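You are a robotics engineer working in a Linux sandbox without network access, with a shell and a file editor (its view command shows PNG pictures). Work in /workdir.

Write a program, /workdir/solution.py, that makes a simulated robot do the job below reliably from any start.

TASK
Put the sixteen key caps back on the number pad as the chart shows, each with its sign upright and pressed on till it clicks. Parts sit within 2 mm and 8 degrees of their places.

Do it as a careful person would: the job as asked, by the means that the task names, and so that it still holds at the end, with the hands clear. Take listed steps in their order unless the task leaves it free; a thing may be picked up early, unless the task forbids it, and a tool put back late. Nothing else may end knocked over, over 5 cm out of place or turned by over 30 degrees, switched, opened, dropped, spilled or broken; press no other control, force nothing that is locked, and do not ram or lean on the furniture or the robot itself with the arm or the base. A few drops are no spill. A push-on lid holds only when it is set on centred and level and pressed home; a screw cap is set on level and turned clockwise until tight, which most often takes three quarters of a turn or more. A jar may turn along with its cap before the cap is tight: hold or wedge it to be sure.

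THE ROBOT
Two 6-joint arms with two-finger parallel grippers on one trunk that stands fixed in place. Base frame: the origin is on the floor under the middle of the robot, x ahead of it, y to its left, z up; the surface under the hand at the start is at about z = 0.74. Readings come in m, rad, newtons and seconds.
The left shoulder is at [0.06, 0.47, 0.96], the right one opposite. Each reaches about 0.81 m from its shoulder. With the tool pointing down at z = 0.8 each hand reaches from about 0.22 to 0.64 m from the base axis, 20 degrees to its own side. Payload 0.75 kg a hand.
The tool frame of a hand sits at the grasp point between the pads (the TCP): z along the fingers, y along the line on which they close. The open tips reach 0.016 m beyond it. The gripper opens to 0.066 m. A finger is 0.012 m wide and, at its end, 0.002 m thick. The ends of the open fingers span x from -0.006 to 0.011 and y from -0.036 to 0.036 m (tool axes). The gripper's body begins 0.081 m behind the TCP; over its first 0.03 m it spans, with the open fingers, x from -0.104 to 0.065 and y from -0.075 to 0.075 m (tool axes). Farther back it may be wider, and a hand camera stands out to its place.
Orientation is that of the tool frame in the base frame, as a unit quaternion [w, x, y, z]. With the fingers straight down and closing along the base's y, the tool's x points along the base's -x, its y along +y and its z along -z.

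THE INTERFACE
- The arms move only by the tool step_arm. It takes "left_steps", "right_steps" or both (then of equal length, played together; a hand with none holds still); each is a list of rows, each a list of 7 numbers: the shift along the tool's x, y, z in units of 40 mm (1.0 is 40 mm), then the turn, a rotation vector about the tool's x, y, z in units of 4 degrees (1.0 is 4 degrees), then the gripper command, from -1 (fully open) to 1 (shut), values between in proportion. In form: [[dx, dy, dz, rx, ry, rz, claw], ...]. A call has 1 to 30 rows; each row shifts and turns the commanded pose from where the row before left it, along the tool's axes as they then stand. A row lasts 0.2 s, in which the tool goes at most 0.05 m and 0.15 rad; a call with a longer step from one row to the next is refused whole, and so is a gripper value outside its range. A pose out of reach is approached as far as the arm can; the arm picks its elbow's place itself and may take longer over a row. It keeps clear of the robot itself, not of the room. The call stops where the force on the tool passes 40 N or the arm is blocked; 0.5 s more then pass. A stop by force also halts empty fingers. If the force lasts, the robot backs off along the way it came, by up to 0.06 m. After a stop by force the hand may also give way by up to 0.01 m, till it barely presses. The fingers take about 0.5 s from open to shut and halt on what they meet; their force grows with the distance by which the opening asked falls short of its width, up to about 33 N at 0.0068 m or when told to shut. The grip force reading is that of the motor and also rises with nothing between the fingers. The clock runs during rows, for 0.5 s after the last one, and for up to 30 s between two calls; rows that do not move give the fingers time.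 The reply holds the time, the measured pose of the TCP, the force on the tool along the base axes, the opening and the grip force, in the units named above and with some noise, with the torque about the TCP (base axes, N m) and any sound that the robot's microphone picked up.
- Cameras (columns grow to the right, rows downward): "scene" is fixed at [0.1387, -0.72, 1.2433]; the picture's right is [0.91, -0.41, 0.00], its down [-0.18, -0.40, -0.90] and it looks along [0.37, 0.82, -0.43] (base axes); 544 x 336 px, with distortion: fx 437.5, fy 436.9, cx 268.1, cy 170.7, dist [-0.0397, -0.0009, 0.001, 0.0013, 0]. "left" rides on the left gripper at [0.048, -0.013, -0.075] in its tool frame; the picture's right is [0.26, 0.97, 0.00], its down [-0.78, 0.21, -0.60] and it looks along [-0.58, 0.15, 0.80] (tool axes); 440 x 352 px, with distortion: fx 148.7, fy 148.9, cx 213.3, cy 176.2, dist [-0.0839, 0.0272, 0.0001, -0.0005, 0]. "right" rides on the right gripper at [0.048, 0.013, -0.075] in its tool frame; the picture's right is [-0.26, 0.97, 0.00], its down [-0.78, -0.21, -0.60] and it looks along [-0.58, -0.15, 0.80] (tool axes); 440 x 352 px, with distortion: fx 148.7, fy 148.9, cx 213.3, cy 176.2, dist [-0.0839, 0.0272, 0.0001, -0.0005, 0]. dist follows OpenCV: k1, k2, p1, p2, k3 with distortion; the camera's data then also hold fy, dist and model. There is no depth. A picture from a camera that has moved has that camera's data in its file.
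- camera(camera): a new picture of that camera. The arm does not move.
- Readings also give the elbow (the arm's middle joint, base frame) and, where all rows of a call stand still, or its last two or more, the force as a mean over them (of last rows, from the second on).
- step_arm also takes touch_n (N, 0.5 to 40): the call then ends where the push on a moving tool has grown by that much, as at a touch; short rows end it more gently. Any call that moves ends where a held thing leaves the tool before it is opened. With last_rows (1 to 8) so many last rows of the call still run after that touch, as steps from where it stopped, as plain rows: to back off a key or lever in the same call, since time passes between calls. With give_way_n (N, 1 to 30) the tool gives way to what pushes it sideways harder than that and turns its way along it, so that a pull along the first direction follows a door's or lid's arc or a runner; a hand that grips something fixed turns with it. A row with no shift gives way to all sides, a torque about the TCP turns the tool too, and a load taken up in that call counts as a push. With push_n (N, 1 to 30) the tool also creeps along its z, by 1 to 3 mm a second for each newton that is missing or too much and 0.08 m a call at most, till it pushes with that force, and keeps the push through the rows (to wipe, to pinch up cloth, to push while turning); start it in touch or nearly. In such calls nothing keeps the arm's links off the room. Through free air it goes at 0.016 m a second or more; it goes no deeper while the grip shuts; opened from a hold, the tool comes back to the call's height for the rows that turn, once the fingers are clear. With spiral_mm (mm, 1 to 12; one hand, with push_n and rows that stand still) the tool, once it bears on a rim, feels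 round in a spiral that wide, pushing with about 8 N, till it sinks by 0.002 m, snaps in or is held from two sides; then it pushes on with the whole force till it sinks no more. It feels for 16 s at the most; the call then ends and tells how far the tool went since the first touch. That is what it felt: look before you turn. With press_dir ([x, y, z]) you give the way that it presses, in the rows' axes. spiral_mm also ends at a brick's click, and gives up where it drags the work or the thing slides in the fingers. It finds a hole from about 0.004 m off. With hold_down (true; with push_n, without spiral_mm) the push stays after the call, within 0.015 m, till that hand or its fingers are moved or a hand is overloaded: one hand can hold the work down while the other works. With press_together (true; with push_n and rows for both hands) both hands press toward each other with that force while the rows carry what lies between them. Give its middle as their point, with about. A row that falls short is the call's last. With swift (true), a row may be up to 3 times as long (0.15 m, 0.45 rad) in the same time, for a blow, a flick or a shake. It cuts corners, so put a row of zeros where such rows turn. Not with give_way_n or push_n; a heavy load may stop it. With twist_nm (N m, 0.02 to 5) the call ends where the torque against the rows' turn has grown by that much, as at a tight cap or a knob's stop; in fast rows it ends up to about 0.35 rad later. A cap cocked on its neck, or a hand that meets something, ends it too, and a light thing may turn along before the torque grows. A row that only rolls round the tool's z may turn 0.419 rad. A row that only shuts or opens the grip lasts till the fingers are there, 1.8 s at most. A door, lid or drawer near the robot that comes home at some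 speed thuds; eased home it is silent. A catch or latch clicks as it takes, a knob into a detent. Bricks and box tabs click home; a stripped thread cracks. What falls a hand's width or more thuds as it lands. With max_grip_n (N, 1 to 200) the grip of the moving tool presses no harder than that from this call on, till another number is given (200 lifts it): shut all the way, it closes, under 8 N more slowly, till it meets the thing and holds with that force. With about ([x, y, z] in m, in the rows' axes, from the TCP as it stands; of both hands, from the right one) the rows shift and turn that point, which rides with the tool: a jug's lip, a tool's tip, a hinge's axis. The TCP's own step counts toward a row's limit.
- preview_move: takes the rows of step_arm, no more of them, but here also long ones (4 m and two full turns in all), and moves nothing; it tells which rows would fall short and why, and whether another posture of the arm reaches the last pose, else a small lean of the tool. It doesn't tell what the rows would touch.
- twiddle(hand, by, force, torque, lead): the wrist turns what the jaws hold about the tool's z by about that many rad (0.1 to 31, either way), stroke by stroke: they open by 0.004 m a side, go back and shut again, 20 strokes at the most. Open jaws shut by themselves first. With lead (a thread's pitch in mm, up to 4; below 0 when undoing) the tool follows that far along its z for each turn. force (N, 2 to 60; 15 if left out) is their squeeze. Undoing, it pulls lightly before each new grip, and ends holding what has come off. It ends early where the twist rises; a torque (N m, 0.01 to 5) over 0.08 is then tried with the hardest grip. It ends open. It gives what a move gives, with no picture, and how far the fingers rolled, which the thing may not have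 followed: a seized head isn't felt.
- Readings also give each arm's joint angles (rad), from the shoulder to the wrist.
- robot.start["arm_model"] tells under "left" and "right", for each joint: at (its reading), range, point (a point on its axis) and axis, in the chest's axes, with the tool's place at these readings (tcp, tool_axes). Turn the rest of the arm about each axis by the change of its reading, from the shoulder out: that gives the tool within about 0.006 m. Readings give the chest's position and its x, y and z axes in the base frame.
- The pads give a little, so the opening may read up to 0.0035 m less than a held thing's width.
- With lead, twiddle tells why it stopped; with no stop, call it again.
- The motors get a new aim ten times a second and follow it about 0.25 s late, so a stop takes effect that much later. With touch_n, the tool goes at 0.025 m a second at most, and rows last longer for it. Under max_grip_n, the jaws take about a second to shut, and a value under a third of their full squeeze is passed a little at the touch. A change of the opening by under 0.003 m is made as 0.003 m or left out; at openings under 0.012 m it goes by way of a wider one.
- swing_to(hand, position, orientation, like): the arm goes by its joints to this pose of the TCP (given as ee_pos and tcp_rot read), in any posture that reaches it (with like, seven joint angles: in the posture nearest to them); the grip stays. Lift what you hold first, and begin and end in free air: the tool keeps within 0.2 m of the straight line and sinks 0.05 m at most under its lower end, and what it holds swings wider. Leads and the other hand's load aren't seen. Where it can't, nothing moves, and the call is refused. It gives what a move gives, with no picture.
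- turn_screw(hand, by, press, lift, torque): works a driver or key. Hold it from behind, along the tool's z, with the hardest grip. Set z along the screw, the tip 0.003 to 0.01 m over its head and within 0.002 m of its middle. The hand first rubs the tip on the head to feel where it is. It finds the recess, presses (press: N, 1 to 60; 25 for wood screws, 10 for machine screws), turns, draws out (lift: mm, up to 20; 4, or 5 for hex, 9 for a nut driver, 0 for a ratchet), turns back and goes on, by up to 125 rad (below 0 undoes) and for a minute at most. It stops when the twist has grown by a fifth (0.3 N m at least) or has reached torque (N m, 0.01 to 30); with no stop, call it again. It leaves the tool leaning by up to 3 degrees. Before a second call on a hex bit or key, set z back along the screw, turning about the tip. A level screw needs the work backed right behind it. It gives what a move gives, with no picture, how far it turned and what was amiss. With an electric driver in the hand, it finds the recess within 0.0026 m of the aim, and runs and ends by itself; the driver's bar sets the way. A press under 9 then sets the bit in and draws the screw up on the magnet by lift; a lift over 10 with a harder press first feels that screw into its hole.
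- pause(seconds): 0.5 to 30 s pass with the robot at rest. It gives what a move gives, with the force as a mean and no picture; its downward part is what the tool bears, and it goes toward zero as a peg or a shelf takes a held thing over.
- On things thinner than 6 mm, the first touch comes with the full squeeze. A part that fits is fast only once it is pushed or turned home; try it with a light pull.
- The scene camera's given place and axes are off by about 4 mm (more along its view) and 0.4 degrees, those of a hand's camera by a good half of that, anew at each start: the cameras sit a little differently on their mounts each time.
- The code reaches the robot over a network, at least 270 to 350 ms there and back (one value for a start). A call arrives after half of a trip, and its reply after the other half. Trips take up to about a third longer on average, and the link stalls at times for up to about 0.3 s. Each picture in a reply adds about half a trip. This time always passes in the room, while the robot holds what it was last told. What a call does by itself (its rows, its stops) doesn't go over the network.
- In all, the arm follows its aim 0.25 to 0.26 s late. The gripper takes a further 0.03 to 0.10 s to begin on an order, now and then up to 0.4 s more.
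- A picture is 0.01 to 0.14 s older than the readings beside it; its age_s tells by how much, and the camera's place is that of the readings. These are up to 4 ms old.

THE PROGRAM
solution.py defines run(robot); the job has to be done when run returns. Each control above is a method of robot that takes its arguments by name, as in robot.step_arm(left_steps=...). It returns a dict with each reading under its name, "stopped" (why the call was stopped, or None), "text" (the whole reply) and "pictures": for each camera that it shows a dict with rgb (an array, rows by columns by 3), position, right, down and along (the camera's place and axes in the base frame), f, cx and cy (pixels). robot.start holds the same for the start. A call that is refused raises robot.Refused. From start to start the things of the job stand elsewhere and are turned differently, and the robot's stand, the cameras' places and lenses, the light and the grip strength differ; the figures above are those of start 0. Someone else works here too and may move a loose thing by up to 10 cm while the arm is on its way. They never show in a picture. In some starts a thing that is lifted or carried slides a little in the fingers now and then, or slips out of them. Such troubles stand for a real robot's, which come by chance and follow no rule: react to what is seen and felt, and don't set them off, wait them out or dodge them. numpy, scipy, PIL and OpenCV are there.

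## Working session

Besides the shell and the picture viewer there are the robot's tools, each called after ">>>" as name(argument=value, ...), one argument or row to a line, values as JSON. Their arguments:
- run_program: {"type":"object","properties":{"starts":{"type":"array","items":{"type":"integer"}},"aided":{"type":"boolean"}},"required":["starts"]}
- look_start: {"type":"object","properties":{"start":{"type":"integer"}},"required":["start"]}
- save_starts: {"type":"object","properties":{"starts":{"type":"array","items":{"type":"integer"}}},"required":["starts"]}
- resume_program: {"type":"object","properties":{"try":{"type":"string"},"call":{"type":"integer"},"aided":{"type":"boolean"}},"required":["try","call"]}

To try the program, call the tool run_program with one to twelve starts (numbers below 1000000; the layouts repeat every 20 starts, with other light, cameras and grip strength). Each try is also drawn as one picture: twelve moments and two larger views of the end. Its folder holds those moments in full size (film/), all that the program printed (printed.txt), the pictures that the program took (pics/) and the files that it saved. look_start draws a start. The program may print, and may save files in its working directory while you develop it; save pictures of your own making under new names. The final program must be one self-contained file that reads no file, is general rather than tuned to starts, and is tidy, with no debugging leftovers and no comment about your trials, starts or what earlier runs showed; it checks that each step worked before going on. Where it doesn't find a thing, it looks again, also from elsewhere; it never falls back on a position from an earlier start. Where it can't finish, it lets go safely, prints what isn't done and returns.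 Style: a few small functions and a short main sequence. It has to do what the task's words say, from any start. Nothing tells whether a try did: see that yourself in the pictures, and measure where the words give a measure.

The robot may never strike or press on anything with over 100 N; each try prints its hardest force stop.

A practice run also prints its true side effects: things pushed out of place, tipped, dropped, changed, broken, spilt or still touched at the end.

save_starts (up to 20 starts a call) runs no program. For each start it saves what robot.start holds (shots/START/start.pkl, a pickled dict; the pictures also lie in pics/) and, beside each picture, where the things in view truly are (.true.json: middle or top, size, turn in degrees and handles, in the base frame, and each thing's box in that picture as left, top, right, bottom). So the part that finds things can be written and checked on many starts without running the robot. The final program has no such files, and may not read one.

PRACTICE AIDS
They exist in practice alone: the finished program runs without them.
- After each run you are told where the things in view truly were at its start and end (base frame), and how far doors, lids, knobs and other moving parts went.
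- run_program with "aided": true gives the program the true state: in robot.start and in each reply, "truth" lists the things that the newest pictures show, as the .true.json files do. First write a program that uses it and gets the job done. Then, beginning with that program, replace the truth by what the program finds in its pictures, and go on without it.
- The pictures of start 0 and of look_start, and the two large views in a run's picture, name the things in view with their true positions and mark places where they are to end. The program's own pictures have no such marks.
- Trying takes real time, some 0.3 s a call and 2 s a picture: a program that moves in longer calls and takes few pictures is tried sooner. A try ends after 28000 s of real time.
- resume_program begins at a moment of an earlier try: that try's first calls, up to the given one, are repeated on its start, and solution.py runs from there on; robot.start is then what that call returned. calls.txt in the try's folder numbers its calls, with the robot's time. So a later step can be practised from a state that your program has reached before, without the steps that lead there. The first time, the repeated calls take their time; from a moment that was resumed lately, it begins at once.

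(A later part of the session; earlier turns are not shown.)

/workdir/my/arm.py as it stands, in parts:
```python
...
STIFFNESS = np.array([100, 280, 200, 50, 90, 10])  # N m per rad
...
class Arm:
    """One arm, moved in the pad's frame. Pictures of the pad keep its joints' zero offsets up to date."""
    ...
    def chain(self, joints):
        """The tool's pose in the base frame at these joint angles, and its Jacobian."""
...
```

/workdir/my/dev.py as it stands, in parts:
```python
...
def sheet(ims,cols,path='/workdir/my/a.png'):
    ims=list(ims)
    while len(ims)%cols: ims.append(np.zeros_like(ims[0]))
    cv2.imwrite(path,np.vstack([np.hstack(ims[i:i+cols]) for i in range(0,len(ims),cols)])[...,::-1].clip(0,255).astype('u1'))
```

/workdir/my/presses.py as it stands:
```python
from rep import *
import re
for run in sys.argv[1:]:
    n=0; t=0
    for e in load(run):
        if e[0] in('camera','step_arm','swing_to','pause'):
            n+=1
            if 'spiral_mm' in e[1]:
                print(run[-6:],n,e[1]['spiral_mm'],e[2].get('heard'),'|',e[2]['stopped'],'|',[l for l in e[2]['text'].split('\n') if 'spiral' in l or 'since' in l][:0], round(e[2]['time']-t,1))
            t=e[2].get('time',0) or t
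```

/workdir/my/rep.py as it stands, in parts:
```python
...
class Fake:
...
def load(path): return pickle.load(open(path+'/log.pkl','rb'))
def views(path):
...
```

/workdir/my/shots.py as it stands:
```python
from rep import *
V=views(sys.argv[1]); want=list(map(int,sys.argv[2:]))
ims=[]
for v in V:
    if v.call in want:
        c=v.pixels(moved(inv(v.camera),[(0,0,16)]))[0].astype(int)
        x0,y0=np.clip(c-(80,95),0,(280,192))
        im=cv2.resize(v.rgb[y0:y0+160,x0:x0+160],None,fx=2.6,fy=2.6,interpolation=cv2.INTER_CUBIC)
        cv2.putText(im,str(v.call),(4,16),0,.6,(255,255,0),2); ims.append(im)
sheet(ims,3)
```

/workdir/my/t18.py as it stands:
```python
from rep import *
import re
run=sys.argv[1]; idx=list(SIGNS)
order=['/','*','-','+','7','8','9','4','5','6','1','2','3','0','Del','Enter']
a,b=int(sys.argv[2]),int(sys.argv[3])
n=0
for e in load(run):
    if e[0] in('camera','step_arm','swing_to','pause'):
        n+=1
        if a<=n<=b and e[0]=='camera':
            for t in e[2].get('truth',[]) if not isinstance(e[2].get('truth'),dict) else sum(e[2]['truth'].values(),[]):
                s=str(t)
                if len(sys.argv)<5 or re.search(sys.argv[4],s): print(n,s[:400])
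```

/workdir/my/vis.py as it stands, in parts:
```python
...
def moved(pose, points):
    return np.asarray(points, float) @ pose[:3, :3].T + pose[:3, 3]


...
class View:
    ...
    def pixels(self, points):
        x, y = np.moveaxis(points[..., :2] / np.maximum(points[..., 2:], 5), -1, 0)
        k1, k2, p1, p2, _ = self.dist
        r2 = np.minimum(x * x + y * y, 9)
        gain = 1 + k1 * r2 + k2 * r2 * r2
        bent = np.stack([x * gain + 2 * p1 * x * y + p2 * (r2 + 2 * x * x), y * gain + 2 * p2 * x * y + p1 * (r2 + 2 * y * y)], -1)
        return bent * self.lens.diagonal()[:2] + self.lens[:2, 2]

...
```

```bash
cd /workdir/my && cat > tilts.py <<'E'
from rep import *
for run in sys.argv[1:]:
    n=0; line=''
    for e in load(run):
        if e[0] in('camera','step_arm','swing_to','pause'):
            n+=1
            if e[0]=='camera': last=e[2].get('truth',[])
        if e[0]=='note':
            w,v=e[1],e[2]
            if w[0]=='shut':
                print(line); line='%s %d tip=%s'%(run[-2:],n,np.round(v['tip'],1))
            if w[0]=='held':
                up_=[t for t in last if t['name']=='key cap' and t['centre'][2]>0.776]
                line+=' | t%s p%.1f f%.2f'%([t['tilt'] for t in up_],v['d'][4],v['fit'])
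            if w[0]=='pressed': line+=' P%s%s'%(w[1],'!' if v['clicked'] else '?')
            if w[0]=='down': line+=' down'
    print(line)
E
python tilts.py ../runs/014_start[3-8]
```

```text
t3 20 tip=[-0.9  0.2 -6.1] | t[1] p-0.4 f1.00 down
t3 33 tip=[-1.4 -0.3 -2.8] | t[1] p-0.2 f1.00 | t[1] p-0.2 f0.69 P/!
t3 52 tip=[-1.4 -0.  -3.5] | t[0] p-0.4 f1.00 | t[1] p-0.4 f1.00 P*!
t3 69 tip=[-0.   1.3 -3.8] | t[1] p-0.4 f1.00 | t[1] p-0.1 f0.68 P-!
t3 87 tip=[-1.6 -0.3 -4.3] | t[1] p-0.3 f1.00 | t[1] p-0.0 f1.00 P7!
t3 105 tip=[ 0.5 -0.8 -4.1] | t[0] p0.1 f1.00 down
t3 119 tip=[-0.4  0.9 -3.4] | t[2] p-0.3 f1.00 | t[2] p-0.4 f1.00 P8!
t3 139 tip=[-1.8  1.5 -7.8] | t[2] p-0.9 f0.97 down
t3 155 tip=[-0.8 -1.8 -5.1] | t[1] p-0.2 f1.00 | t[1] p-0.1 f1.00 P9!
t3 171 tip=[-3.1 -0.4 -3.5] | t[0] p-0.3 f0.96 | t[1] p-0.2 f1.00 P4!
t3 187 tip=[ 0.2 -2.4 -6.5] | t[2] p0.1 f0.97 down
t3 200 tip=[-2.1 -1.2 -2.5] | t[1] p-0.2 f1.00 | t[1] p-0.1 f1.00 P5!
t3 220 tip=[-1.4  0.1 -3.3] | t[1] p0.2 f1.00 | t[] p-0.5 f0.96 P6!
t3 237 tip=[-2.1  1.4 -6.7] | t[2] p-0.7 f0.98 down
t3 250 tip=[-1.9 -0.4 -2.3] | t[0] p-0.5 f0.87 | t[1] p-0.5 f0.98 P+!
t3 268 tip=[-0.7 -0.7 -3.3] | t[0] p-0.4 f1.00 | t[1] p-0.3 f1.00 P1!
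t3 287 tip=[ 1.4  0.1 -1.1] | t[2] p0.0 f0.73 | t[1] p-0.2 f1.00 P2? | t[8] p0.4 f1.00 P2? | t[7] p0.1 f1.00
t3 359 tip=[-0.  -0.6 -2.7] | t[0] p-0.4 f1.00 | t[1] p-0.2 f0.88 P3!
t3 378 tip=[-1.2  0.5 -3.2] | t[1] p0.3 f1.00 | t[0] p-0.4 f1.00 P0!
t3 395 tip=[ 0.6  0.3 -1.5] | t[3] p-0.3 f0.86 down
t3 412 tip=[-0.1  1.4 -2. ] | t[3] p-0.1 f0.96 | t[3] p-0.0 f0.96 PDel!
t3 433 tip=[ 0.1  1.1 -1.6] | t[1] p0.1 f0.79 | t[1] p0.0 f0.98 PEnter? | t[9] p0.9 f1.00 PEnter!

t4 20 tip=[-0.6 -0.5 -4.6] | t[0] p-0.3 f1.00 down
t4 33 tip=[-2.9  0.2 -3.7] | t[1] p-0.2 f1.00 | t[1] p0.3 f0.96 P/!
t4 51 tip=[-1.7  0.  -4.3] | t[1] p-0.5 f1.00 | t[0] p0.0 f0.63 P*!
t4 70 tip=[ 0.3  1.  -3. ] | t[0] p-0.2 f1.00 | t[1] p-0.0 f0.68 P-!
t4 88 tip=[-1.9  0.6 -3.5] | t[1] p-0.1 f1.00 | t[1] p0.0 f0.96 P7!
t4 105 tip=[-1.9  1.1 -6.8] | t[0] p-0.5 f1.00 down
t4 119 tip=[-0.5  0.1 -3.9] | t[1] p-0.0 f1.00 | t[1] p0.2 f1.00 P8!
t4 138 tip=[-2.2  1.7 -8. ] | t[0] p-0.9 f1.00 down
t4 152 tip=[-0.4 -0.2 -3.6] | t[1] p0.0 f0.96 | t[1] p0.2 f0.93 P9!
t4 172 tip=[-1.4  0.3 -3.2] | t[1] p-0.4 f0.96 | t[0] p-0.0 f0.96 P4!
t4 189 tip=[-0.9 -0.  -6. ] | t[1] p-0.3 f1.00 down
t4 202 tip=[-1.2 -0.1 -2.9] | t[1] p-0.4 f1.00 | t[1] p-0.1 f1.00 P5!
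t4 220 tip=[-1.3 -0.2 -2.7] | t[1] p0.0 f1.00 | t[1] p0.1 f0.96 P6!
t4 238 tip=[-1.3 -0.9 -4.7] | t[0] p0.4 f0.96 down
t4 252 tip=[ 0.5  1.8 -2.5] | t[1] p-0.6 f1.00 | t[1] p-0.2 f0.98 P+!
t4 270 tip=[-1.  0. -4.] | t[1] p-0.5 f0.92 | t[0] p-0.0 f0.96 P1!
t4 291 tip=[-0.5 -1.3 -3.3] | t[1] p-0.3 f0.81 | t[1] p0.0 f1.00 P2!
t4 309 tip=[-2.1 -0.1 -4.4] | t[1] p-0.5 f1.00 | t[1] p0.0 f1.00 P3!
t4 330 tip=[-1.3  0.1 -3.7] | t[0] p-0.4 f1.00 | t[1] p-0.2 f0.98 P0!
t4 348 tip=[-0.2  1.6 -4.4] | t[3] p-0.3 f1.00 down
t4 363 tip=[-2.1 -1.1 -5.4] | t[1] p-0.5 f1.00 | t[1] p-0.2 f1.00 PDel!
t4 379 tip=[-2.2 -2.3 -2.7] | t[1] p-1.3 f0.95 | t[2] p0.4 f0.93 PEnter!

t5 21 tip=[-1.4  0.1 -5.5] | t[1] p0.0 f0.89 down
t5 34 tip=[-1.5  0.5 -2.7] | t[1] p0.0 f0.88 | t[1] p-0.0 f0.65 P/!
t5 52 tip=[-1.3 -0.5 -3.7] | t[0] p-0.4 f1.00 | t[0] p-0.2 f0.67 P*!
t5 76 tip=[-1.2 -2.2 -6.2] | t[0] p-0.3 f0.96 | t[1] p-0.3 f0.68 P-!
t5 94 tip=[-1.4 -0.8 -3.8] | t[1] p-0.0 f1.00 | t[2] p-0.0 f0.96 P7!
t5 112 tip=[ 0.1 -1.1 -4.7] | t[1] p-0.4 f0.96 down
t5 133 tip=[-1.4 -2.2 -4.5] | t[1] p-0.5 f0.96 | t[1] p-0.2 f0.93 P8!
t5 151 tip=[-0.6 -0.1 -4.3] | t[0] p-0.5 f0.93 down
t5 164 tip=[-0.   0.6 -0.9] | t[0] p-0.0 f0.96 | t[0] p-0.0 f0.88 P9!
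t5 180 tip=[-0.9 -0.6 -2.7] | t[0] p-0.5 f0.93 | t[0] p-0.2 f1.00 P4!
t5 196 tip=[ 1.7 -2.5 -6.1] | t[3] p-0.2 f1.00 down
t5 213 tip=[-0.9  0.2 -2.2] | t[1] p-0.2 f0.85 | t[1] p0.0 f0.85 P5!
t5 232 tip=[-1.1  1.5 -3.2] | t[2] p-0.1 f0.81 | t[1] p-0.2 f0.92 P6!
t5 250 tip=[-0.7  0.  -5.9] | t[0] p-1.2 f1.00 down
t5 264 tip=[ 0.3  0.3 -2.7] | t[1] p-0.3 f0.77 | t[1] p0.0 f0.72 P+!
t5 282 tip=[-0.6 -0.  -3.6] | t[0] p-0.1 f0.69 | t[1] p-0.3 f0.96 P1!
t5 299 tip=[-2.1 -1.4 -3.7] | t[0] p-0.3 f0.69 | t[1] p-0.2 f0.88 P2!
t5 317 tip=[-0.3  0.4 -3.8] | t[0] p0.1 f0.77 | t[1] p0.1 f0.77 P3!
t5 336 tip=[-0.3  0.6 -3.7] | t[0] p-0.4 f0.96 | t[1] p-0.2 f0.96 P0!
t5 351 tip=[ 0.9 -0.9 -4.8] | t[1] p0.1 f0.63 down
t5 367 tip=[-1.6  0.9 -3.1] | t[2] p-0.3 f1.00 | t[2] p0.1 f0.77 PDel!
t5 385 tip=[-2.1  0.2 -3.4] | t[1] p-0.7 f0.89 | t[1] p-0.3 f0.82 PEnter!

t6 20 tip=[-1.   2.1 -5.5] | t[1] p-0.1 f1.00 down
t6 34 tip=[-0.3  2.  -3.3] | t[2] p-0.1 f0.96 | t[2] p0.3 f1.00 P/!
t6 53 tip=[ 0.6  0.1 -2.3] | t[0] p-0.2 f1.00 | t[0] p0.1 f0.81 P*? | t[3, 2] p0.0 f0.62 P*? | t[55] p0.1 f0.60 P*? down
t6 126 tip=[-1.6 -0.1 -3. ] | t[0] p0.0 f1.00 | t[0] p-0.0 f0.67 P-!
t6 144 tip=[-1.1 -0.5 -3.7] | t[0] p-0.0 f1.00 | t[1] p0.1 f1.00 P7!
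t6 161 tip=[-2.4 -1.2 -6.8] | t[0] p-0.2 f1.00 down
t6 182 tip=[-0.4  1.4 -1. ] | t[1] p-0.2 f0.92 | t[1] p-0.2 f1.00 P8!
t6 201 tip=[-0.6  1.2 -4.9] | t[1] p-0.3 f1.00 down
t6 222 tip=[-1.5 -0.4 -2.7] | t[1] p-0.1 f0.96 | t[0] p-0.0 f1.00 P9!
t6 240 tip=[-0.7 -1.6 -4. ] | t[0] p-0.3 f0.93 | t[0] p-0.1 f1.00 P4!
t6 258 tip=[-1.3  0.2 -4.9] | t[0] p-0.2 f1.00 down
t6 359 tip=[-1.9 -1.4 -4.5] | t[0] p-0.3 f0.90 | t[0] p-0.1 f1.00 P6!
t6 375 tip=[-0.8 -1.2 -6.9] | t[0] p-0.4 f0.98 down
t6 392 tip=[-0.7  2.4 -2.7] | t[2] p-0.5 f0.96 | t[1] p-0.3 f0.89 P+!
t6 410 tip=[-1.7 -0.2 -4.2] | t[2] p-0.4 f1.00 | t[1] p-0.3 f1.00 P1!
t6 428 tip=[-1.7 -0.8 -4.3] | t[0] p-0.3 f0.97 | t[0] p-0.2 f1.00 P2!
t6 446 tip=[-2.3 -1.  -4.4] | t[1] p-0.3 f1.00 | t[1] p-0.1 f1.00 P3!
t6 469 tip=[-2.  -0.3 -3.7] | t[0] p-0.0 f1.00 | t[1] p0.0 f1.00 P0!
t6 484 tip=[-1.1 -1.2 -6.1] | t[1] p0.1 f0.93 down
t6 583 tip=[-0.8  0.6 -3.1] | t[1] p-0.2 f0.98 | t[1] p-0.3 f0.91 PEnter!

t7 20 tip=[-0.3 -1.6 -6.2] | t[0] p-0.0 f0.96 down
t7 34 tip=[-0.9 -0.4 -4.2] | t[1] p-0.2 f1.00 | t[1] p0.1 f0.68 P/!
t7 52 tip=[-0.9  0.2 -3.6] | t[0] p-0.3 f0.88 | t[0] p-0.2 f0.92 P*!
t7 68 tip=[-1.4 -0.7 -2.5] | t[1] p-0.4 f1.00 | t[1] p-0.2 f0.81 P-!
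t7 86 tip=[ 0.8 -0.1 -2.9] | t[0] p-0.4 f0.96 | t[1] p-0.5 f0.68 P7!
t7 102 tip=[ 0.6 -2.7 -5.3] | t[1] p-0.1 f1.00 down
t7 121 tip=[-0.4  0.3 -3.5] | t[0] p-0.4 f0.96 | t[0] p-0.4 f0.76 P8!
t7 139 tip=[-1.5 -0.2 -6. ] | t[0] p-0.2 f1.00 down
t7 153 tip=[ 0.3  1.4 -3. ] | t[2] p-0.1 f0.81 | t[1] p-0.0 f0.73 P9!
t7 170 tip=[-0.2  0.2 -3.2] | t[1] p-0.1 f0.76 | t[1] p-0.1 f0.92 P4!
t7 186 tip=[-0.4 -1.2 -7.1] | t[0] p0.1 f1.00 down
t7 199 tip=[-1.7 -0.3 -1.8] | t[0] p-0.4 f1.00 | t[0] p-0.6 f0.92 P5!
t7 218 tip=[ 1.5  0.9 -2.1] | t[3] p-0.2 f0.85 | t[3] p0.0 f0.96 P6!
t7 236 tip=[-0.7  0.7 -5.8] | t[0] p-0.1 f1.00 down
t7 250 tip=[ 0.5  0.8 -2.7] | t[0] p-0.7 f0.91 | t[1] p-0.0 f0.84 P+!
t7 268 tip=[-1.6 -0.7 -4.4] | t[0] p-0.3 f1.00 | t[] p-0.2 f1.00 P1!
t7 289 tip=[-3.  -1.9 -5.8] | t[1] p-0.8 f1.00 | t[2] p-0.4 f0.93 P2!
t7 307 tip=[-1.8 -1.2 -4.6] | t[1] p-0.3 f1.00 | t[0] p-0.2 f0.92 P3!
t7 326 tip=[-1.9  0.2 -4.4] | t[1] p-0.2 f0.98 | t[1] p-0.1 f1.00 P0!
t7 344 tip=[ 0.1 -1.2 -2.3] | t[2] p-0.2 f0.96 down
t7 359 tip=[-0.2 -0.1 -3.5] | t[2] p0.2 f0.65 | t[2] p-0.0 f0.67 PDel!
t7 376 tip=[ 0.2 -0.8 -3.5] | t[1] p-0.2 f0.86 | t[1] p-0.4 f1.00 PEnter? | t[10] p0.4 f0.91 PEnter? | t[9] p0.6 f0.98 PEnter? down
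t7 405 tip=[-1.  -0.8 -3.2] | t[2] p-0.3 f0.82 | t[2] p-0.1 f0.93 PEnter!

t8 20 tip=[-1.   1.  -5.4] | t[0] p-0.0 f1.00 down
t8 33 tip=[-2.8 -1.1 -2.8] | t[2] p-0.3 f1.00 | t[1] p-0.2 f0.69 P/!
t8 54 tip=[-2.4 -0.5 -4.3] | t[0] p-0.5 f1.00 | t[1] p0.3 f1.00 P*!
t8 70 tip=[-0.6 -0.3 -3.6] | t[0] p-0.1 f1.00 | t[0] p0.0 f0.69 P-!
t8 88 tip=[-1.4 -0.5 -4.2] | t[1] p0.2 f1.00 | t[2] p-0.4 f1.00 P7!
t8 105 tip=[-1.9  1.3 -6.6] | t[0] p-0.2 f1.00 down
t8 120 tip=[-1.3 -1.8 -5.7] | t[2] p-0.6 f1.00 | t[2] p-0.4 f1.00 P8!
t8 140 tip=[-1.1 -0.9 -5.5] | t[1] p-0.4 f1.00 down
t8 154 tip=[-0.5  1.6 -3.7] | t[1] p-0.1 f1.00 | t[1] p0.0 f1.00 P9!
t8 170 tip=[-2.5  1.3 -3.2] | t[0] p-0.6 f0.93 | t[1] p-0.3 f1.00 P4!
t8 187 tip=[-1.6  1.2 -6.4] | t[1] p-0.6 f1.00 down
t8 200 tip=[-2.7 -0.9 -2.9] | t[1] p-0.6 f1.00 | t[1] p-0.4 f1.00 P5? | t[12] p-0.4 f0.65 P5? | t[10] p-0.4 f0.65 P5? down
t8 233 tip=[-1.1 -0.1 -3.3] | t[0] p-0.0 f1.00 | t[0] p0.1 f1.00 P5!
t8 249 tip=[-0.2 -0.  -2.4] | t[0] p-0.4 f1.00
t8 303 tip=[-2.   0.4 -6.5] | t[0] p-0.9 f1.00 down
t8 317 tip=[-0.1  1.8 -2.4] | t[3] p-0.5 f0.84 | t[3] p-0.5 f1.00 P+!
t8 335 tip=[-1.2 -0.1 -3.6] | t[1] p-0.3 f1.00 | t[2] p0.1 f1.00 P1!
t8 355 tip=[-0.5  0.2 -2.2] | t[2] p-0.5 f1.00 | t[2] p-0.3 f1.00 P2!
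t8 373 tip=[-1.5 -0.7 -3.4] | t[0] p-0.2 f1.00 | t[1] p-0.3 f1.00 P3!
t8 397 tip=[ 0.1 -1.6 -3. ] | t[1] p-0.3 f1.00 | t[1] p-0.2 f0.98 P0!
t8 412 tip=[-0.2 -0.4 -7.2] | t[1] p0.3 f0.83 down
t8 429 tip=[ 0.3  0.6 -2.9] | t[1] p-0.2 f1.00 | t[1] p-0.1 f1.00 PDel!
t8 446 tip=[-1.9  0.5 -2.8] | t[2] p-0.2 f0.93 | t[1] p-0.9 f0.98 PEnter!
```

```bash
cd /workdir/my && cat > crops.py <<'E'
from rep import *
# crops.py RUN x y z first last : crops round a point of the pad frame
V=views(sys.argv[1]); p=np.array(list(map(float,sys.argv[2:5]))); a,b=int(sys.argv[5]),int(sys.argv[6])
ims=[]
for v in V:
    if a<=v.call<=b:
        q=moved(inv(v.place),[p]); c=v.pixels(q)[0].astype(int)
        if q[0,2]>0 and norm(q[0])<170 and 20<c[0]<420 and 20<c[1]<330 and not v.hidden[c[1],c[0]]:
            im=cv2.getRectSubPix(v.rgb,(70,70),tuple(map(float,c)))
            im=cv2.resize(im,None,fx=4,fy=4,interpolation=cv2.INTER_CUBIC)
            cv2.putText(im,str(v.call),(4,16),0,.6,(255,255,0),2); ims.append((norm(q[0]),im))
ims=[i for d,i in sorted(ims,key=lambda t:t[0])[:12]]
sheet(ims,4)
E
python crops.py ../runs/014_start8 38 -61 8 253 500; python t18.py ../runs/014_start8 255 262 "tilt': [1-9]"; python t18.py ../runs/014_start6 60 130 "tilt': [1-9]" | uniq -f1 | head -20
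```

```text
257 {'name': 'key cap', 'centre': [0.558, -0.111, 0.756], 'size': [0.018, 0.018, 0.01], 'yaw': -146.0, 'tilt': 99, 'foot_top_z': [0.746, 0.766]}
259 {'name': 'key cap', 'centre': [0.558, -0.111, 0.756], 'size': [0.018, 0.018, 0.01], 'yaw': -146.0, 'tilt': 99, 'foot_top_z': [0.746, 0.766]}
261 {'name': 'key cap', 'centre': [0.558, -0.111, 0.756], 'size': [0.018, 0.018, 0.01], 'yaw': -146.0, 'tilt': 99, 'foot_top_z': [0.746, 0.766]}
62 {'name': 'key cap', 'centre': [0.558, -0.042, 0.778], 'size': [0.018, 0.018, 0.01], 'yaw': -91.0, 'tilt': 3, 'foot_top_z': [0.772, 0.783]}
62 {'name': 'key cap', 'centre': [0.557, -0.061, 0.78], 'size': [0.018, 0.018, 0.01], 'yaw': -90.0, 'tilt': 2, 'foot_top_z': [0.775, 0.786]}
67 {'name': 'key cap', 'centre': [0.553, -0.058, 0.784], 'size': [0.018, 0.018, 0.01], 'yaw': -90.0, 'tilt': 55, 'foot_top_z': [0.773, 0.794]}
76 {'name': 'key cap', 'centre': [0.437, -0.025, 0.756], 'size': [0.018, 0.018, 0.01], 'yaw': -89.0, 'tilt': 99, 'foot_top_z': [0.746, 0.766]}
```

View /workdir/my/a.png

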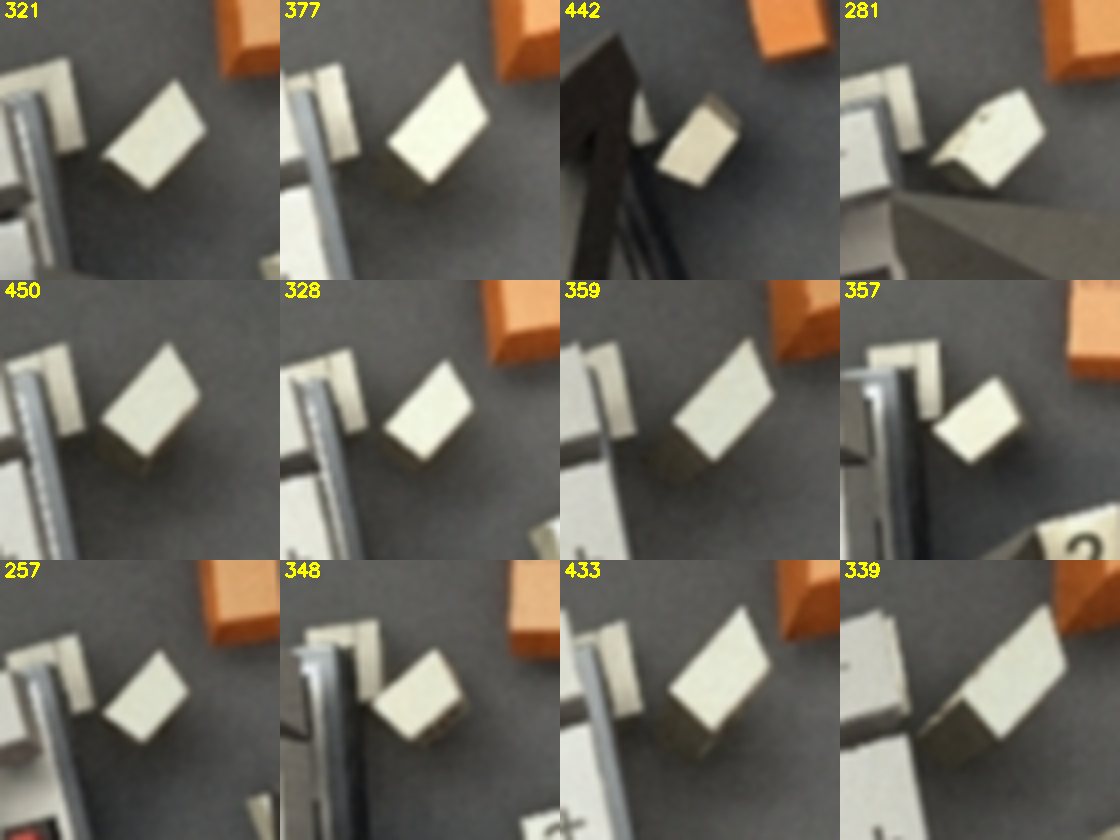

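```bash
cd /workdir/my && awk -F'[][]' '$2>=44 && $2<=78' ../runs/014_start6/notes.txt; python presses.py ../runs/014_start6 | head -5| cut -c1-200; python - <<'E'
from rep import *
n=0
for e in load('../runs/014_start6'):
    if e[0] in('camera','step_arm','swing_to','pause'):
        n+=1
        if n in (59,): print(e[2]['text'])
        if n in (57,62,67,72): print(n,[t for t in e[2].get('truth',[]) if t['name']!='key cap'])
E
python shots.py ../runs/014_start6 55 57 62 67 76
```

```text
[45] seated / d=[-0.02  0.03 -0.   -0.01 -0.01  0.83] fit=0.97 score=[0.97 0.1  0.98 0.11]
[47] cap * d=[0.42 0.19 0.   0.   0.   0.23] at=[   0.34 -141.45   10.      0.      0.      4.97] fit=0.98 score=0.97 arm=right lean=30
[48] touch tip=[   1.66 -140.71   -0.16] F=4.1
[53] shut opening=14.1 before=[-0.16  0.95 -3.  ] tip=[ 0.58  0.14 -2.29] width=18.0
[55] held d=[ 0.63 -0.14 -0.03 -0.04 -0.22 -0.09] fit=1.0 opening=14.1
[57] held d=[-0.28 -0.04 -0.01 -0.01  0.09 -0.08] fit=0.81 opening=14.1
[58] land * at=[ 0.65  0.7  32.2 ] F=2.0
[60] pressed * at=[ 3.24  1.1  31.17] F=1.8 clicked=False
[62] held d=[-0.2  -0.09 -0.   -0.03  0.01 -0.39] fit=0.62 opening=14.1
[63] land * at=[ 2.88 -1.48 36.29] F=6.0
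[65] pressed * at=[11.87 -0.13 25.44] F=1.2 clicked=False
[67] held d=[ 0.49  0.01  0.01  0.01  0.07 -0.15] fit=0.6 opening=13.8
[68] land * at=[ 1.42  1.39 36.03] F=8.7
[70] pressed * at=[-3.26 -0.92 30.53] F=-0.2 clicked=False
[71] TROUBLE * the cap does not go onto its stem
[72] down at=[ 1.42 -0.18  1.59  0.2  -0.23 -0.11] F=5.9 opening=13.8
[76] forget at=[-85.  25.] fit=0.36
[78] survey -100 -130 2 6 1 3 7 Enter 4 8 9 0 + 5 - Del 14
start6 40 2.5 snap | stopped in row 2 (right hand): it sank and bears again, or is held from two sides; the commanded pose is now the measured one | [] 6.3
start6 59 2.5 None | stopped in row 2 (right hand): it sank and bears again, or is held from two sides; the commanded pose is now the measured one | [] 10.2
start6 64 3 None | stopped in row 2 (right hand): it sank and bears again, or is held from two sides; the commanded pose is now the measured one | [] 15.9
start6 69 4 None | stopped in row 2 (right hand): it sank and bears again, or is held from two sides; the commanded pose is now the measured one | [] 10.2
start6 132 2.5 snap | stopped in row 2 (right hand): it sank and bears again, or is held from two sides; the commanded pose is now the measured one | [] 7.9
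57 []
time: 113.3
left_ee_pos: [0.3684, 0.2659, 0.8938]
left_tcp_rot: [0.012, 0.998, -0.043, 0.041]
left_contact_force: [0.4, 0.9, -0.3]
left_mean force: [-0.1, -0.04, 0.04]
left_moment: [0.03, 0.01, 0.03]
left_opening: 0.0594
left_grasp_force: 0.1
left_joint angles: [0.597, 0.127, 0.0, 1.993, -0.028, 0.935, -2.615]
left_elbow: [0.1401, 0.4151, 1.2502]
right_ee_pos: [0.5551, -0.0612, 0.7898]
right_tcp_rot: [-0.011, 0.965, -0.046, 0.259]
right_contact_force: [-4.0, -3.8, 1.4]
right_mean force: [-5.17, -4.33, 9.47]
right_moment: [0.05, -0.04, 0.04]
right_opening: 0.0141
right_grasp_force: 19.2
right_joint angles: [0.803, 1.023, 0.0, 0.899, -0.48, 0.901, -2.002]
right_elbow: [0.2588, -0.2629, 1.066]
right joints allow a turn about the tool's z of: [5.061, -1.047]
the right tool went since the first touch: [0.0016, 0.0002, -0.0022]
chest position: [0.0001, -0.0, 0.9601]
chest axes: [[1.0, 0.0, 0.0], [0.0, 1.0, 0.0], [0.0, 0.0, 1.0]]
stopped in row 2 (right hand): it sank and bears again, or is held from two sides; the commanded pose is now the measured one
62 []
67 []
72 []
```

View /workdir/my/a.png

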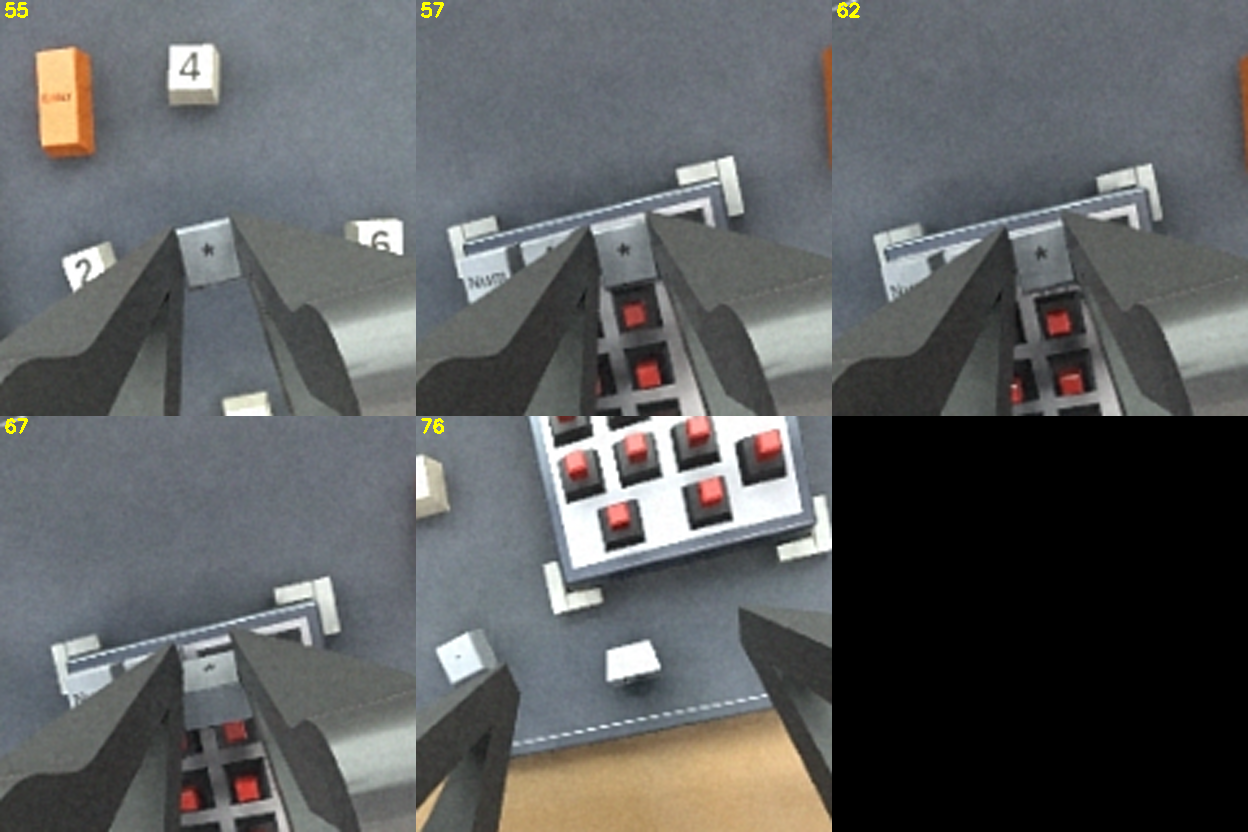

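```bash
cd /workdir/my && cat > presses.py <<'E'
from rep import *
import re
R=[]
for run in sys.argv[1:]:
    n=0; t=0
    for e in load(run):
        if e[0] in('camera','step_arm','swing_to','pause'):
            n+=1
            if 'spiral_mm' in e[1]:
                side='right' if 'right_steps' in e[1] else 'left'
                m=re.search(r'first touch: \[(.*?)\]',e[2]['text'])
                went=np.array(eval(m.group(1)))*1000 if m else np.zeros(3)*np.nan
                F=np.array(e[2].get(side+'_mean force',[np.nan]*3))
                cur=(run[-2:],n,side[0],e[1]['spiral_mm'],bool(e[2].get('heard')),went,F,e[2]['time']-t,land)
                R.append(cur)
            t=e[2].get('time',0) or t
        if e[0]=='note' and e[1][0]=='land': land=(e[1][1],e[2]['at'],e[2]['F'])
for r in R:
    if r[3]==R[0][3]: print(*r[:3],'%-5s'%r[8][0],int(r[4]),'land',np.round(r[8][1],1),'went',np.round(r[5],1),'F',np.round(r[6],0),'t %.0f'%r[7])
ok=[r for r in R if r[4] and r[2]=='r']
print('went',np.nanmean([r[5] for r in ok],0),'F',np.nanmean([r[6] for r in ok],0),np.nanstd([r[6] for r in ok],0),'land',np.mean([r[8][1] for r in ok],0),np.std([r[8][1] for r in ok],0))
E
python presses.py ../runs/014_start[3-8] | awk 'NR%2==0 || / 0 land/ || /^went/'; python - <<'E'
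from rep import *
L=load('../runs/014_start6'); a=Arm(Fake(L[0][2]),'right')
for q in ([0.803, 1.023, 0.899, -0.48, 0.901, -2.002],[0.8, 0.7, 1.3, -0.4, 0.8, -2.1]):
    P,J=a.chain(np.array(q)); J=J.copy(); J[:3]+=np.cross(J[3:].T,P[:3,:3]@np.array([0,0,20])).T
    C=J[:3]/STIFFNESS@J[:3].T/1000; print(C, J[:3])
E
```

```text
t3 58 r *     1 land [ 0.4  0.1 31.3] went [-0.3 -0.1 -1. ] F [-8. -7.  8.] t 2
t3 93 r 7     1 land [ 0.3  0.2 31.5] went [-0.3 -0.1 -1.1] F [-6. -5.  9.] t 4
t3 161 r 9     1 land [ 0.2 -0.  32.2] went [ 0.2  0.3 -0.9] F [-8. -7.  8.] t 3
t3 206 r 5     1 land [ 0.4  0.1 30.5] went [ 0.8  0.5 -0.9] F [-6. -6.  7.] t 2
t3 256 r +     1 land [ 1.1  0.3 33.5] went [-1.1 -0.8 -3.5] F [-4. -3.  9.] t 8
t3 293 r 2     0 land [ 0.7 -0.3 32.3] went [ 1.6  1.  -1.9] F [-5. -6. 10.] t 7
t3 384 l 0     1 land [ 1.4 -0.5 31.9] went [-0.6  0.8 -3.1] F [-4.  4.  9.] t 7
t3 439 r Enter 0 land [ 0.5 -0.3 32. ] went [ 0.5  0.7 -1.8] F [-5. -5.  9.] t 8
t4 57 r *     1 land [ 0.1  0.4 30.9] went [-0.1  0.  -1. ] F [-9. -7.  9.] t 4
t4 94 r 7     1 land [ 0.9  2.7 34.8] went [-1.3 -1.3 -3.7] F [-4. -3.  9.] t 5
t4 158 r 9     1 land [ 1.5  0.7 32.8] went [-1.4 -1.  -3.5] F [-4. -3.  9.] t 5
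t4 208 r 5     1 land [ 0.8 -0.3 31.3] went [-0.2 -0.1 -1. ] F [-7. -7.  8.] t 3
t4 258 r +     1 land [-0.4 -0.2 32. ] went [ 0.1  0.2 -1. ] F [-7. -5.  9.] t 3
t4 297 r 2     1 land [ 1.5  0.5 32.6] went [-0.8 -0.7 -3.4] F [-3. -2.  9.] t 6
t4 336 l 0     1 land [ 0.4 -0.  30.6] went [-0.2  0.2 -0.9] F [-6.  8.  8.] t 2
t4 385 r Enter 1 land [-0.1 -0.2 31.4] went [ 0.1  0.1 -1. ] F [-5. -5.  8.] t 2
t5 58 r *     1 land [ 0.5 -0.1 30.6] went [-0.3 -0.3 -1.2] F [-6. -5.  9.] t 5
t5 100 r 7     1 land [ 0.8 -0.2 31.6] went [-0.2  0.  -1. ] F [-6. -6.  7.] t 2
t5 170 r 9     1 land [ 0.5 -0.8 32.4] went [ 0.8  0.6 -1. ] F [-7. -7.  6.] t 2
t5 219 r 5     1 land [ 1.   0.5 31. ] went [ 0.  -0.1 -0.9] F [-5. -4.  7.] t 2
t5 270 r +     1 land [ 0.5 -0.1 31.4] went [ 0.1 -0.1 -1. ] F [-8. -6.  8.] t 2
t5 305 r 2     1 land [ 1.1 -0.1 31.2] went [ 0.6  0.6 -1. ] F [-6. -6.  8.] t 2
t5 342 l 0     1 land [ 0.6 -0.2 31.1] went [-0.1  0.3 -1.2] F [-7. 10.  8.] t 2
t5 391 r Enter 1 land [ 0.6  0.4 32.6] went [-0.5 -0.6 -3. ] F [-4. -3.  9.] t 8
t6 59 r *     0 land [ 0.7  0.7 32.2] went [ 1.6  0.2 -2.2] F [-5. -4.  9.] t 10
t6 150 r 7     1 land [ 1.2  0.3 32.5] went [-1.4 -1.1 -3.1] F [-5. -4.  9.] t 6
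t6 228 r 9     1 land [-0.  -0.6 31.5] went [ 0.   0.1 -0.9] F [-9. -8.  7.] t 2
t6 365 r 6     1 land [ 0.6 -0.1 32.8] went [-0.4 -0.1 -3. ] F [-4. -4.  9.] t 5
t6 416 r 1     1 land [ 1.3  1.5 33.3] went [-1.3 -1.5 -4.1] F [-5. -5.  9.] t 5
t6 452 r 3     1 land [ 0.3 -0.5 31.7] went [ 0.6  0.5 -0.9] F [-7. -7.  7.] t 2
t6 589 r Enter 1 land [ 1.1  0.8 33.7] went [-1.5 -1.3 -3.9] F [-2. -2.  9.] t 6
t7 58 r *     1 land [ 0.3 -0.2 32.3] went [-0.8 -0.5 -2.8] F [-5. -4.  9.] t 6
t7 92 r 7     1 land [ 0.8 -0.1 30.5] went [-0.3 -0.1 -1.1] F [-6. -5.  9.] t 5
t7 159 r 9     1 land [ 0.4 -0.5 30.8] went [ 0.8  0.5 -1. ] F [-7. -6.  9.] t 3
t7 205 r 5     1 land [ 0.1  0.4 33.2] went [-0.1 -0.1 -2.9] F [-4. -3.  9.] t 5
t7 256 r +     1 land [ 0.2 -0.1 31.5] went [ 0.   0.1 -0.9] F [-10.  -8.   7.] t 2
t7 295 r 2     1 land [ 0.3 -0.2 31.7] went [ 0.1  0.  -1.3] F [-6. -6.  9.] t 5
t7 332 l 0     1 land [ 1.4 -0.9 33.3] went [-1.2  1.5 -3.6] F [-3.  4.  9.] t 9
t7 382 r Enter 0 land [ 0.6 -0.6 33. ] went [-0.4 -0.5 -2.6] F [-2. -2. 10.] t 18
t8 39 r /     1 land [ 0.8 -0.1 32.7] went [ 0.3  0.3 -0.9] F [-6. -4.  8.] t 3
t8 76 r -     1 land [ 0.2 -0.3 32.1] went [-0.4 -0.6 -3. ] F [-4. -2.  9.] t 5
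t8 126 r 8     1 land [-0.5  1.1 32.8] went [ 0.4 -0.7 -3.5] F [-3. -2.  9.] t 5
t8 176 r 4     1 land [ 0.7 -0.2 30.8] went [-0.1  0.  -0.9] F [-5. -6.  7.] t 2
t8 206 r 5     0 land [ 0.3  4.  39.3] went [ -1.5  -4.6 -10.3] F [-1.  0.  9.] t 6
t8 239 r 5     1 land [ 0.4 -0.  30.8] went [ 0.5  0.5 -1.1] F [-7. -5.  8.] t 3
t8 341 r 1     1 land [ 0.9  0.9 32.9] went [-0.8 -0.7 -3. ] F [-4. -4.  9.] t 8
t8 379 r 3     1 land [ 0.8  0.1 33. ] went [-1.  -0.8 -3.1] F [-3. -2.  9.] t 6
t8 435 r Del   1 land [-0.1  0.9 33.1] went [-0.8 -1.1 -3.1] F [-4. -3.  9.] t 8
went [-0.26 -0.25 -1.83] F [-5.59 -4.81  8.34] [2.05 1.99 0.85] land [ 0.59  0.2  32.01] [0.5  0.68 1.02]
[[ 2.37 -1.8   0.92]
 [-1.8   3.39  0.67]
 [ 0.92  0.67  2.26]] [[-408.32 -130.76 -203.97 -128.97  -95.95    0.05]
 [ 504.72 -135.42 -211.24   86.5  -190.06    0.07]
 [   0.   -644.32 -357.2   -74.64  -54.39    0.03]]
[[ 2.13 -1.45  0.79]
 [-1.45  2.89  0.64]
 [ 0.79  0.64  1.97]] [[-380.76  -90.24 -223.39 -121.97  -98.      0.04]
 [ 455.32  -92.9  -229.97   82.89 -186.44    0.08]
 [   0.   -590.37 -351.55  -55.77  -62.65    0.03]]
```

```bash
cd /workdir/my && cat > t19.py <<'E'
from rep import *
rows=[]
for run in sys.argv[1:]:
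    n=0; prev=None; cur=None; last_go=None
    for e in load(run):
        if e[0] in('camera','step_arm','swing_to','pause'):
            n+=1; prev,cur=cur,e
        if e[0]=='note' and e[1][0]=='go': last_go=e
        if e[0]=='note' and e[1][0]=='shut':
            side='right' if 'right_steps' in cur[1] else 'left'
            dq=(np.array(cur[2][side+'_joint angles'])-prev[2][side+'_joint angles'])[[0,1,3,4,5,6]]*1000
            v=e[2]; rows.append((v['tip'][2]-v['before'][2],run[-2:],n,side[0],np.round(v['before'],1),np.round(v['tip']-v['before'],1),np.round(dq),np.round(last_go[2]['lag']),np.round(np.array(cur[1][side+'_steps'])[0,:3]*40,1),round(cur[2]['time']-prev[2]['time'],1)))
rows.sort(key=lambda r:r[0])
for r in rows[:6]+rows[60:66]+rows[-22:]: print(*r[1:])
print(np.percentile([r[0] for r in rows],[5,25,50,75,95]))
E
python t19.py ../runs/014_start[3-8]
```

```text
t7 289 r [-1.  -1.1 -3.3] [-2.  -0.8 -2.5] [ 2.  3.  0.  5.  7. -4.] [-6.  7.  4. -4. -5. -0.] [10.9 -0.5 -6.1] 1.1
t8 120 r [-1.4 -1.  -3.9] [ 0.1 -0.8 -1.8] [ 0.  4.  2. -3.  0.  0.] [-5.  6.  6. -0. -5.  7.] [ 9.1 -2.7 -6.5] 1.6
t4 363 r [-0.7 -0.5 -3.8] [-1.4 -0.7 -1.6] [2. 2. 2. 1. 2. 2.] [-5.  9.  2. -5. -4. -2.] [ 9.8 -3.6 -6.4] 1.1
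t3 155 r [-0.2 -0.4 -3.6] [-0.5 -1.4 -1.5] [ 0.  3. -1.  1.  5.  0.] [ 5.  8.  8.  1. -4. -7.] [ 4.5 -4.8 -7.7] 1.1
t7 34 r [-1.3  0.1 -3.3] [ 0.4 -0.6 -0.9] [ 0.  1. -1. -1.  2.  0.] [ 6. 10. 14.  5. 10. -7.] [-0.4 -0.9 -5.6] 1.7
t4 138 l [-1.1  1.8 -7. ] [-1.1 -0.1 -0.9] [ 1.  0.  5. -3. -4.  2.] [-7.  9.  3.  1. -2.  4.] [11.   0.5 -6.1] 1.6
t7 20 l [-1.3 -0.9 -6.4] [ 1.  -0.6  0.2] [ 0.  2. -1. -2. -6.  1.] [ 2. 13. 12.  5.  8. -7.] [ 2.1  0.9 -4.8] 1.7
t7 170 r [-0.9  0.8 -3.4] [ 0.7 -0.6  0.2] [ 0.  0. -2.  0.  0.  0.] [ 5.  9. 19.  4. -1.  0.] [ 0.2 -2.3 -5.4] 1.6
t8 33 r [-2.5 -0.7 -3. ] [-0.2 -0.5  0.2] [-1. -2.  4.  0.  0.  0.] [ 6. 37.  2.  2. -1.  2.] [-5.6 -2.   4.5] 1.1
t3 378 l [-0.5 -0.1 -3.4] [-0.7  0.6  0.2] [ 1.  0. -4.  2. 10. -2.] [-4.  9.  8. -4.  4.  2.] [ 7.4 -0.6 -4.9] 1.6
t5 52 r [-1.5 -1.  -3.9] [0.3 0.5 0.2] [ 0.  0.  0. -6. -2.  4.] [-5.  7. -1.  4.  4.  1.] [10.4 -0.3 -5.4] 1.5
t5 264 r [ 0.3  0.5 -2.9] [ 0.1 -0.2  0.2] [ 0.  2. -4.  3.  5. -6.] [-0. 10. 16. -1.  3.  5.] [ 2.9  0.7 -3.9] 1.5
t6 222 r [-1.4 -0.5 -3.5] [-0.1  0.   0.8] [ 0. -2.  2.  1.  0.  0.] [ 1. 42.  3.  2. -2.  1.] [-5.2  1.4  7.9] 1.1
t6 126 r [-0.9 -0.9 -3.8] [-0.7  0.8  0.8] [ 0. -2.  0.  4.  2.  0.] [-4. 41. 10. -2.  0.  7.] [-5.1  5.4  9.5] 1.6
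t3 200 r [-1.9 -0.9 -3.3] [-0.2 -0.2  0.8] [-1. -4.  3.  0. -2. -2.] [ 6. 41. -1. -3.  3.  8.] [-5.4 -2.4  4.8] 1.6
t5 112 l [-1.3 -0.6 -5.5] [ 1.4 -0.5  0.8] [ 1.  0.  0. -9. -4.  7.] [-4. 35. 10.  0.  1.  1.] [-4.1 -4.2  6.4] 1.0
t7 218 r [ 0.6  0.4 -2.9] [1.  0.6 0.9] [ 0.  0.  0. -6.  0.  2.] [ 0. 33. 16. -5.  3. 11.] [-7.1  4.1  5.2] 1.1
t8 187 l [-1.4 -0.1 -7.3] [-0.2  1.3  0.9] [ 0. -2.  2.  3.  5.  0.] [ 5. 35.  1. -2. -5.  1.] [-4.2  3.1  3.6] 1.6
t8 429 r [-0.1  0.1 -3.8] [0.4 0.5 0.9] [ 0.  0. -2.  0.  2.  0.] [-6. 38. 15. -1.  5.  7.] [-5.8  7.6  9.4] 1.6
t7 102 l [-1.  -1.1 -6.3] [ 1.5 -1.5  1. ] [ 0.  2. -2. -7. -7.  2.] [ 3. 13. 14. -1.  5.  3.] [ 0.9  0.2 -3.4] 1.6
t6 201 l [-1.   0.3 -5.9] [0.4 0.9 1. ] [-1.  0.  0. -2.  3.  0.] [ 4. 44.  8.  6.  9. -7.] [-11.5  -1.2   8.8] 1.6
t5 151 l [-1.6 -0.5 -5.3] [1.  0.4 1. ] [ 0.  0.  0. -7.  0.  3.] [ 1. 39. 11.  4.  3. -5.] [-8.3 -2.5  7.4] 1.0
t3 412 r [-0.6  1.3 -3. ] [0.5 0.1 1. ] [ 0. -2.  0. -2.  0.  1.] [ 1. 39. 15.  5.  2. -0.] [-9.7  3.6  8.6] 1.5
t7 199 r [-2.  -0.3 -2.9] [0.3 0.  1.1] [ 0. -4.  3. -3.  0.  2.] [ 5. 39. -1.  3. -1.  4.] [-5.4 -2.   4.7] 1.7
t4 348 l [-1.2  0.8 -5.6] [1.  0.8 1.1] [ -1.  -6.  11.  -7. -10.   3.] [ 5. 43. 11.  2.  5.  4.] [-11.8  -0.2   8.2] 1.6
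t4 189 l [-0.3  1.1 -7.2] [-0.5 -1.2  1.3] [ 0. -4.  2.  3. -4. -2.] [-7. 35.  2. -5. -5.  7.] [ 0.2 -1.   5.9] 1.5
t5 21 l [-2.1 -0.9 -7.1] [0.6 0.9 1.6] [ 0. -2.  0. -5.  5.  0.] [-5. 41.  8.  5.  4. -2.] [-7.2 -4.9  8.7] 1.5
t8 140 l [-1.5  0.7 -7.1] [ 0.4 -1.6  1.6] [ 0. -3. -2.  2. -3.  0.] [ 6. 41. 18.  1.  6.  1.] [-12.9  -3.6   8.7] 1.1
t5 164 r [-0.6  0.6 -2.9] [0.6 0.1 2. ] [ 0.  0. -5.  3.  9. -3.] [ -1.  44. -11.   5.   4.  -3.] [-2.  -1.1  6.6] 1.5
t6 182 r [-0.7  1.2 -3. ] [0.4 0.2 2. ] [ 0. -2. -5.  1.  5.  2.] [ 4. 41.  8.  7.  0. -8.] [-9.   1.4  7.4] 1.6
t3 287 r [ 0.1  0.2 -3.2] [ 1.3 -0.2  2.1] [ 0. -4.  0. -8.  0.  5.] [-5. 38. 12.  2.  8. -4.] [-7.9  5.1  7.3] 1.1
t3 433 r [-0.8  0.8 -3.7] [1.  0.3 2.1] [ 0. -2. -5.  0.  4.  0.] [ 4. 41. 12. 11.  6. -9.] [-11.9   0.4   7.8] 1.6
t7 344 l [-1.4  1.2 -5.9] [ 1.5 -2.4  3.6] [  2.  -6.   5.  -7. -13.   5.] [-5. 44.  8. -2.  7. -0.] [-8.3 -6.3 10.2] 1.1
t3 395 l [-0.7  0.5 -5.9] [ 1.3 -0.1  4.4] [  0.   0. -10.   2.  12.   0.] [ 0. 45. 10.  5. 11.  5.] [-11.9  -4.4   9.8] 1.6
[-0.84 -0.11  0.24  0.62  1.62]
```

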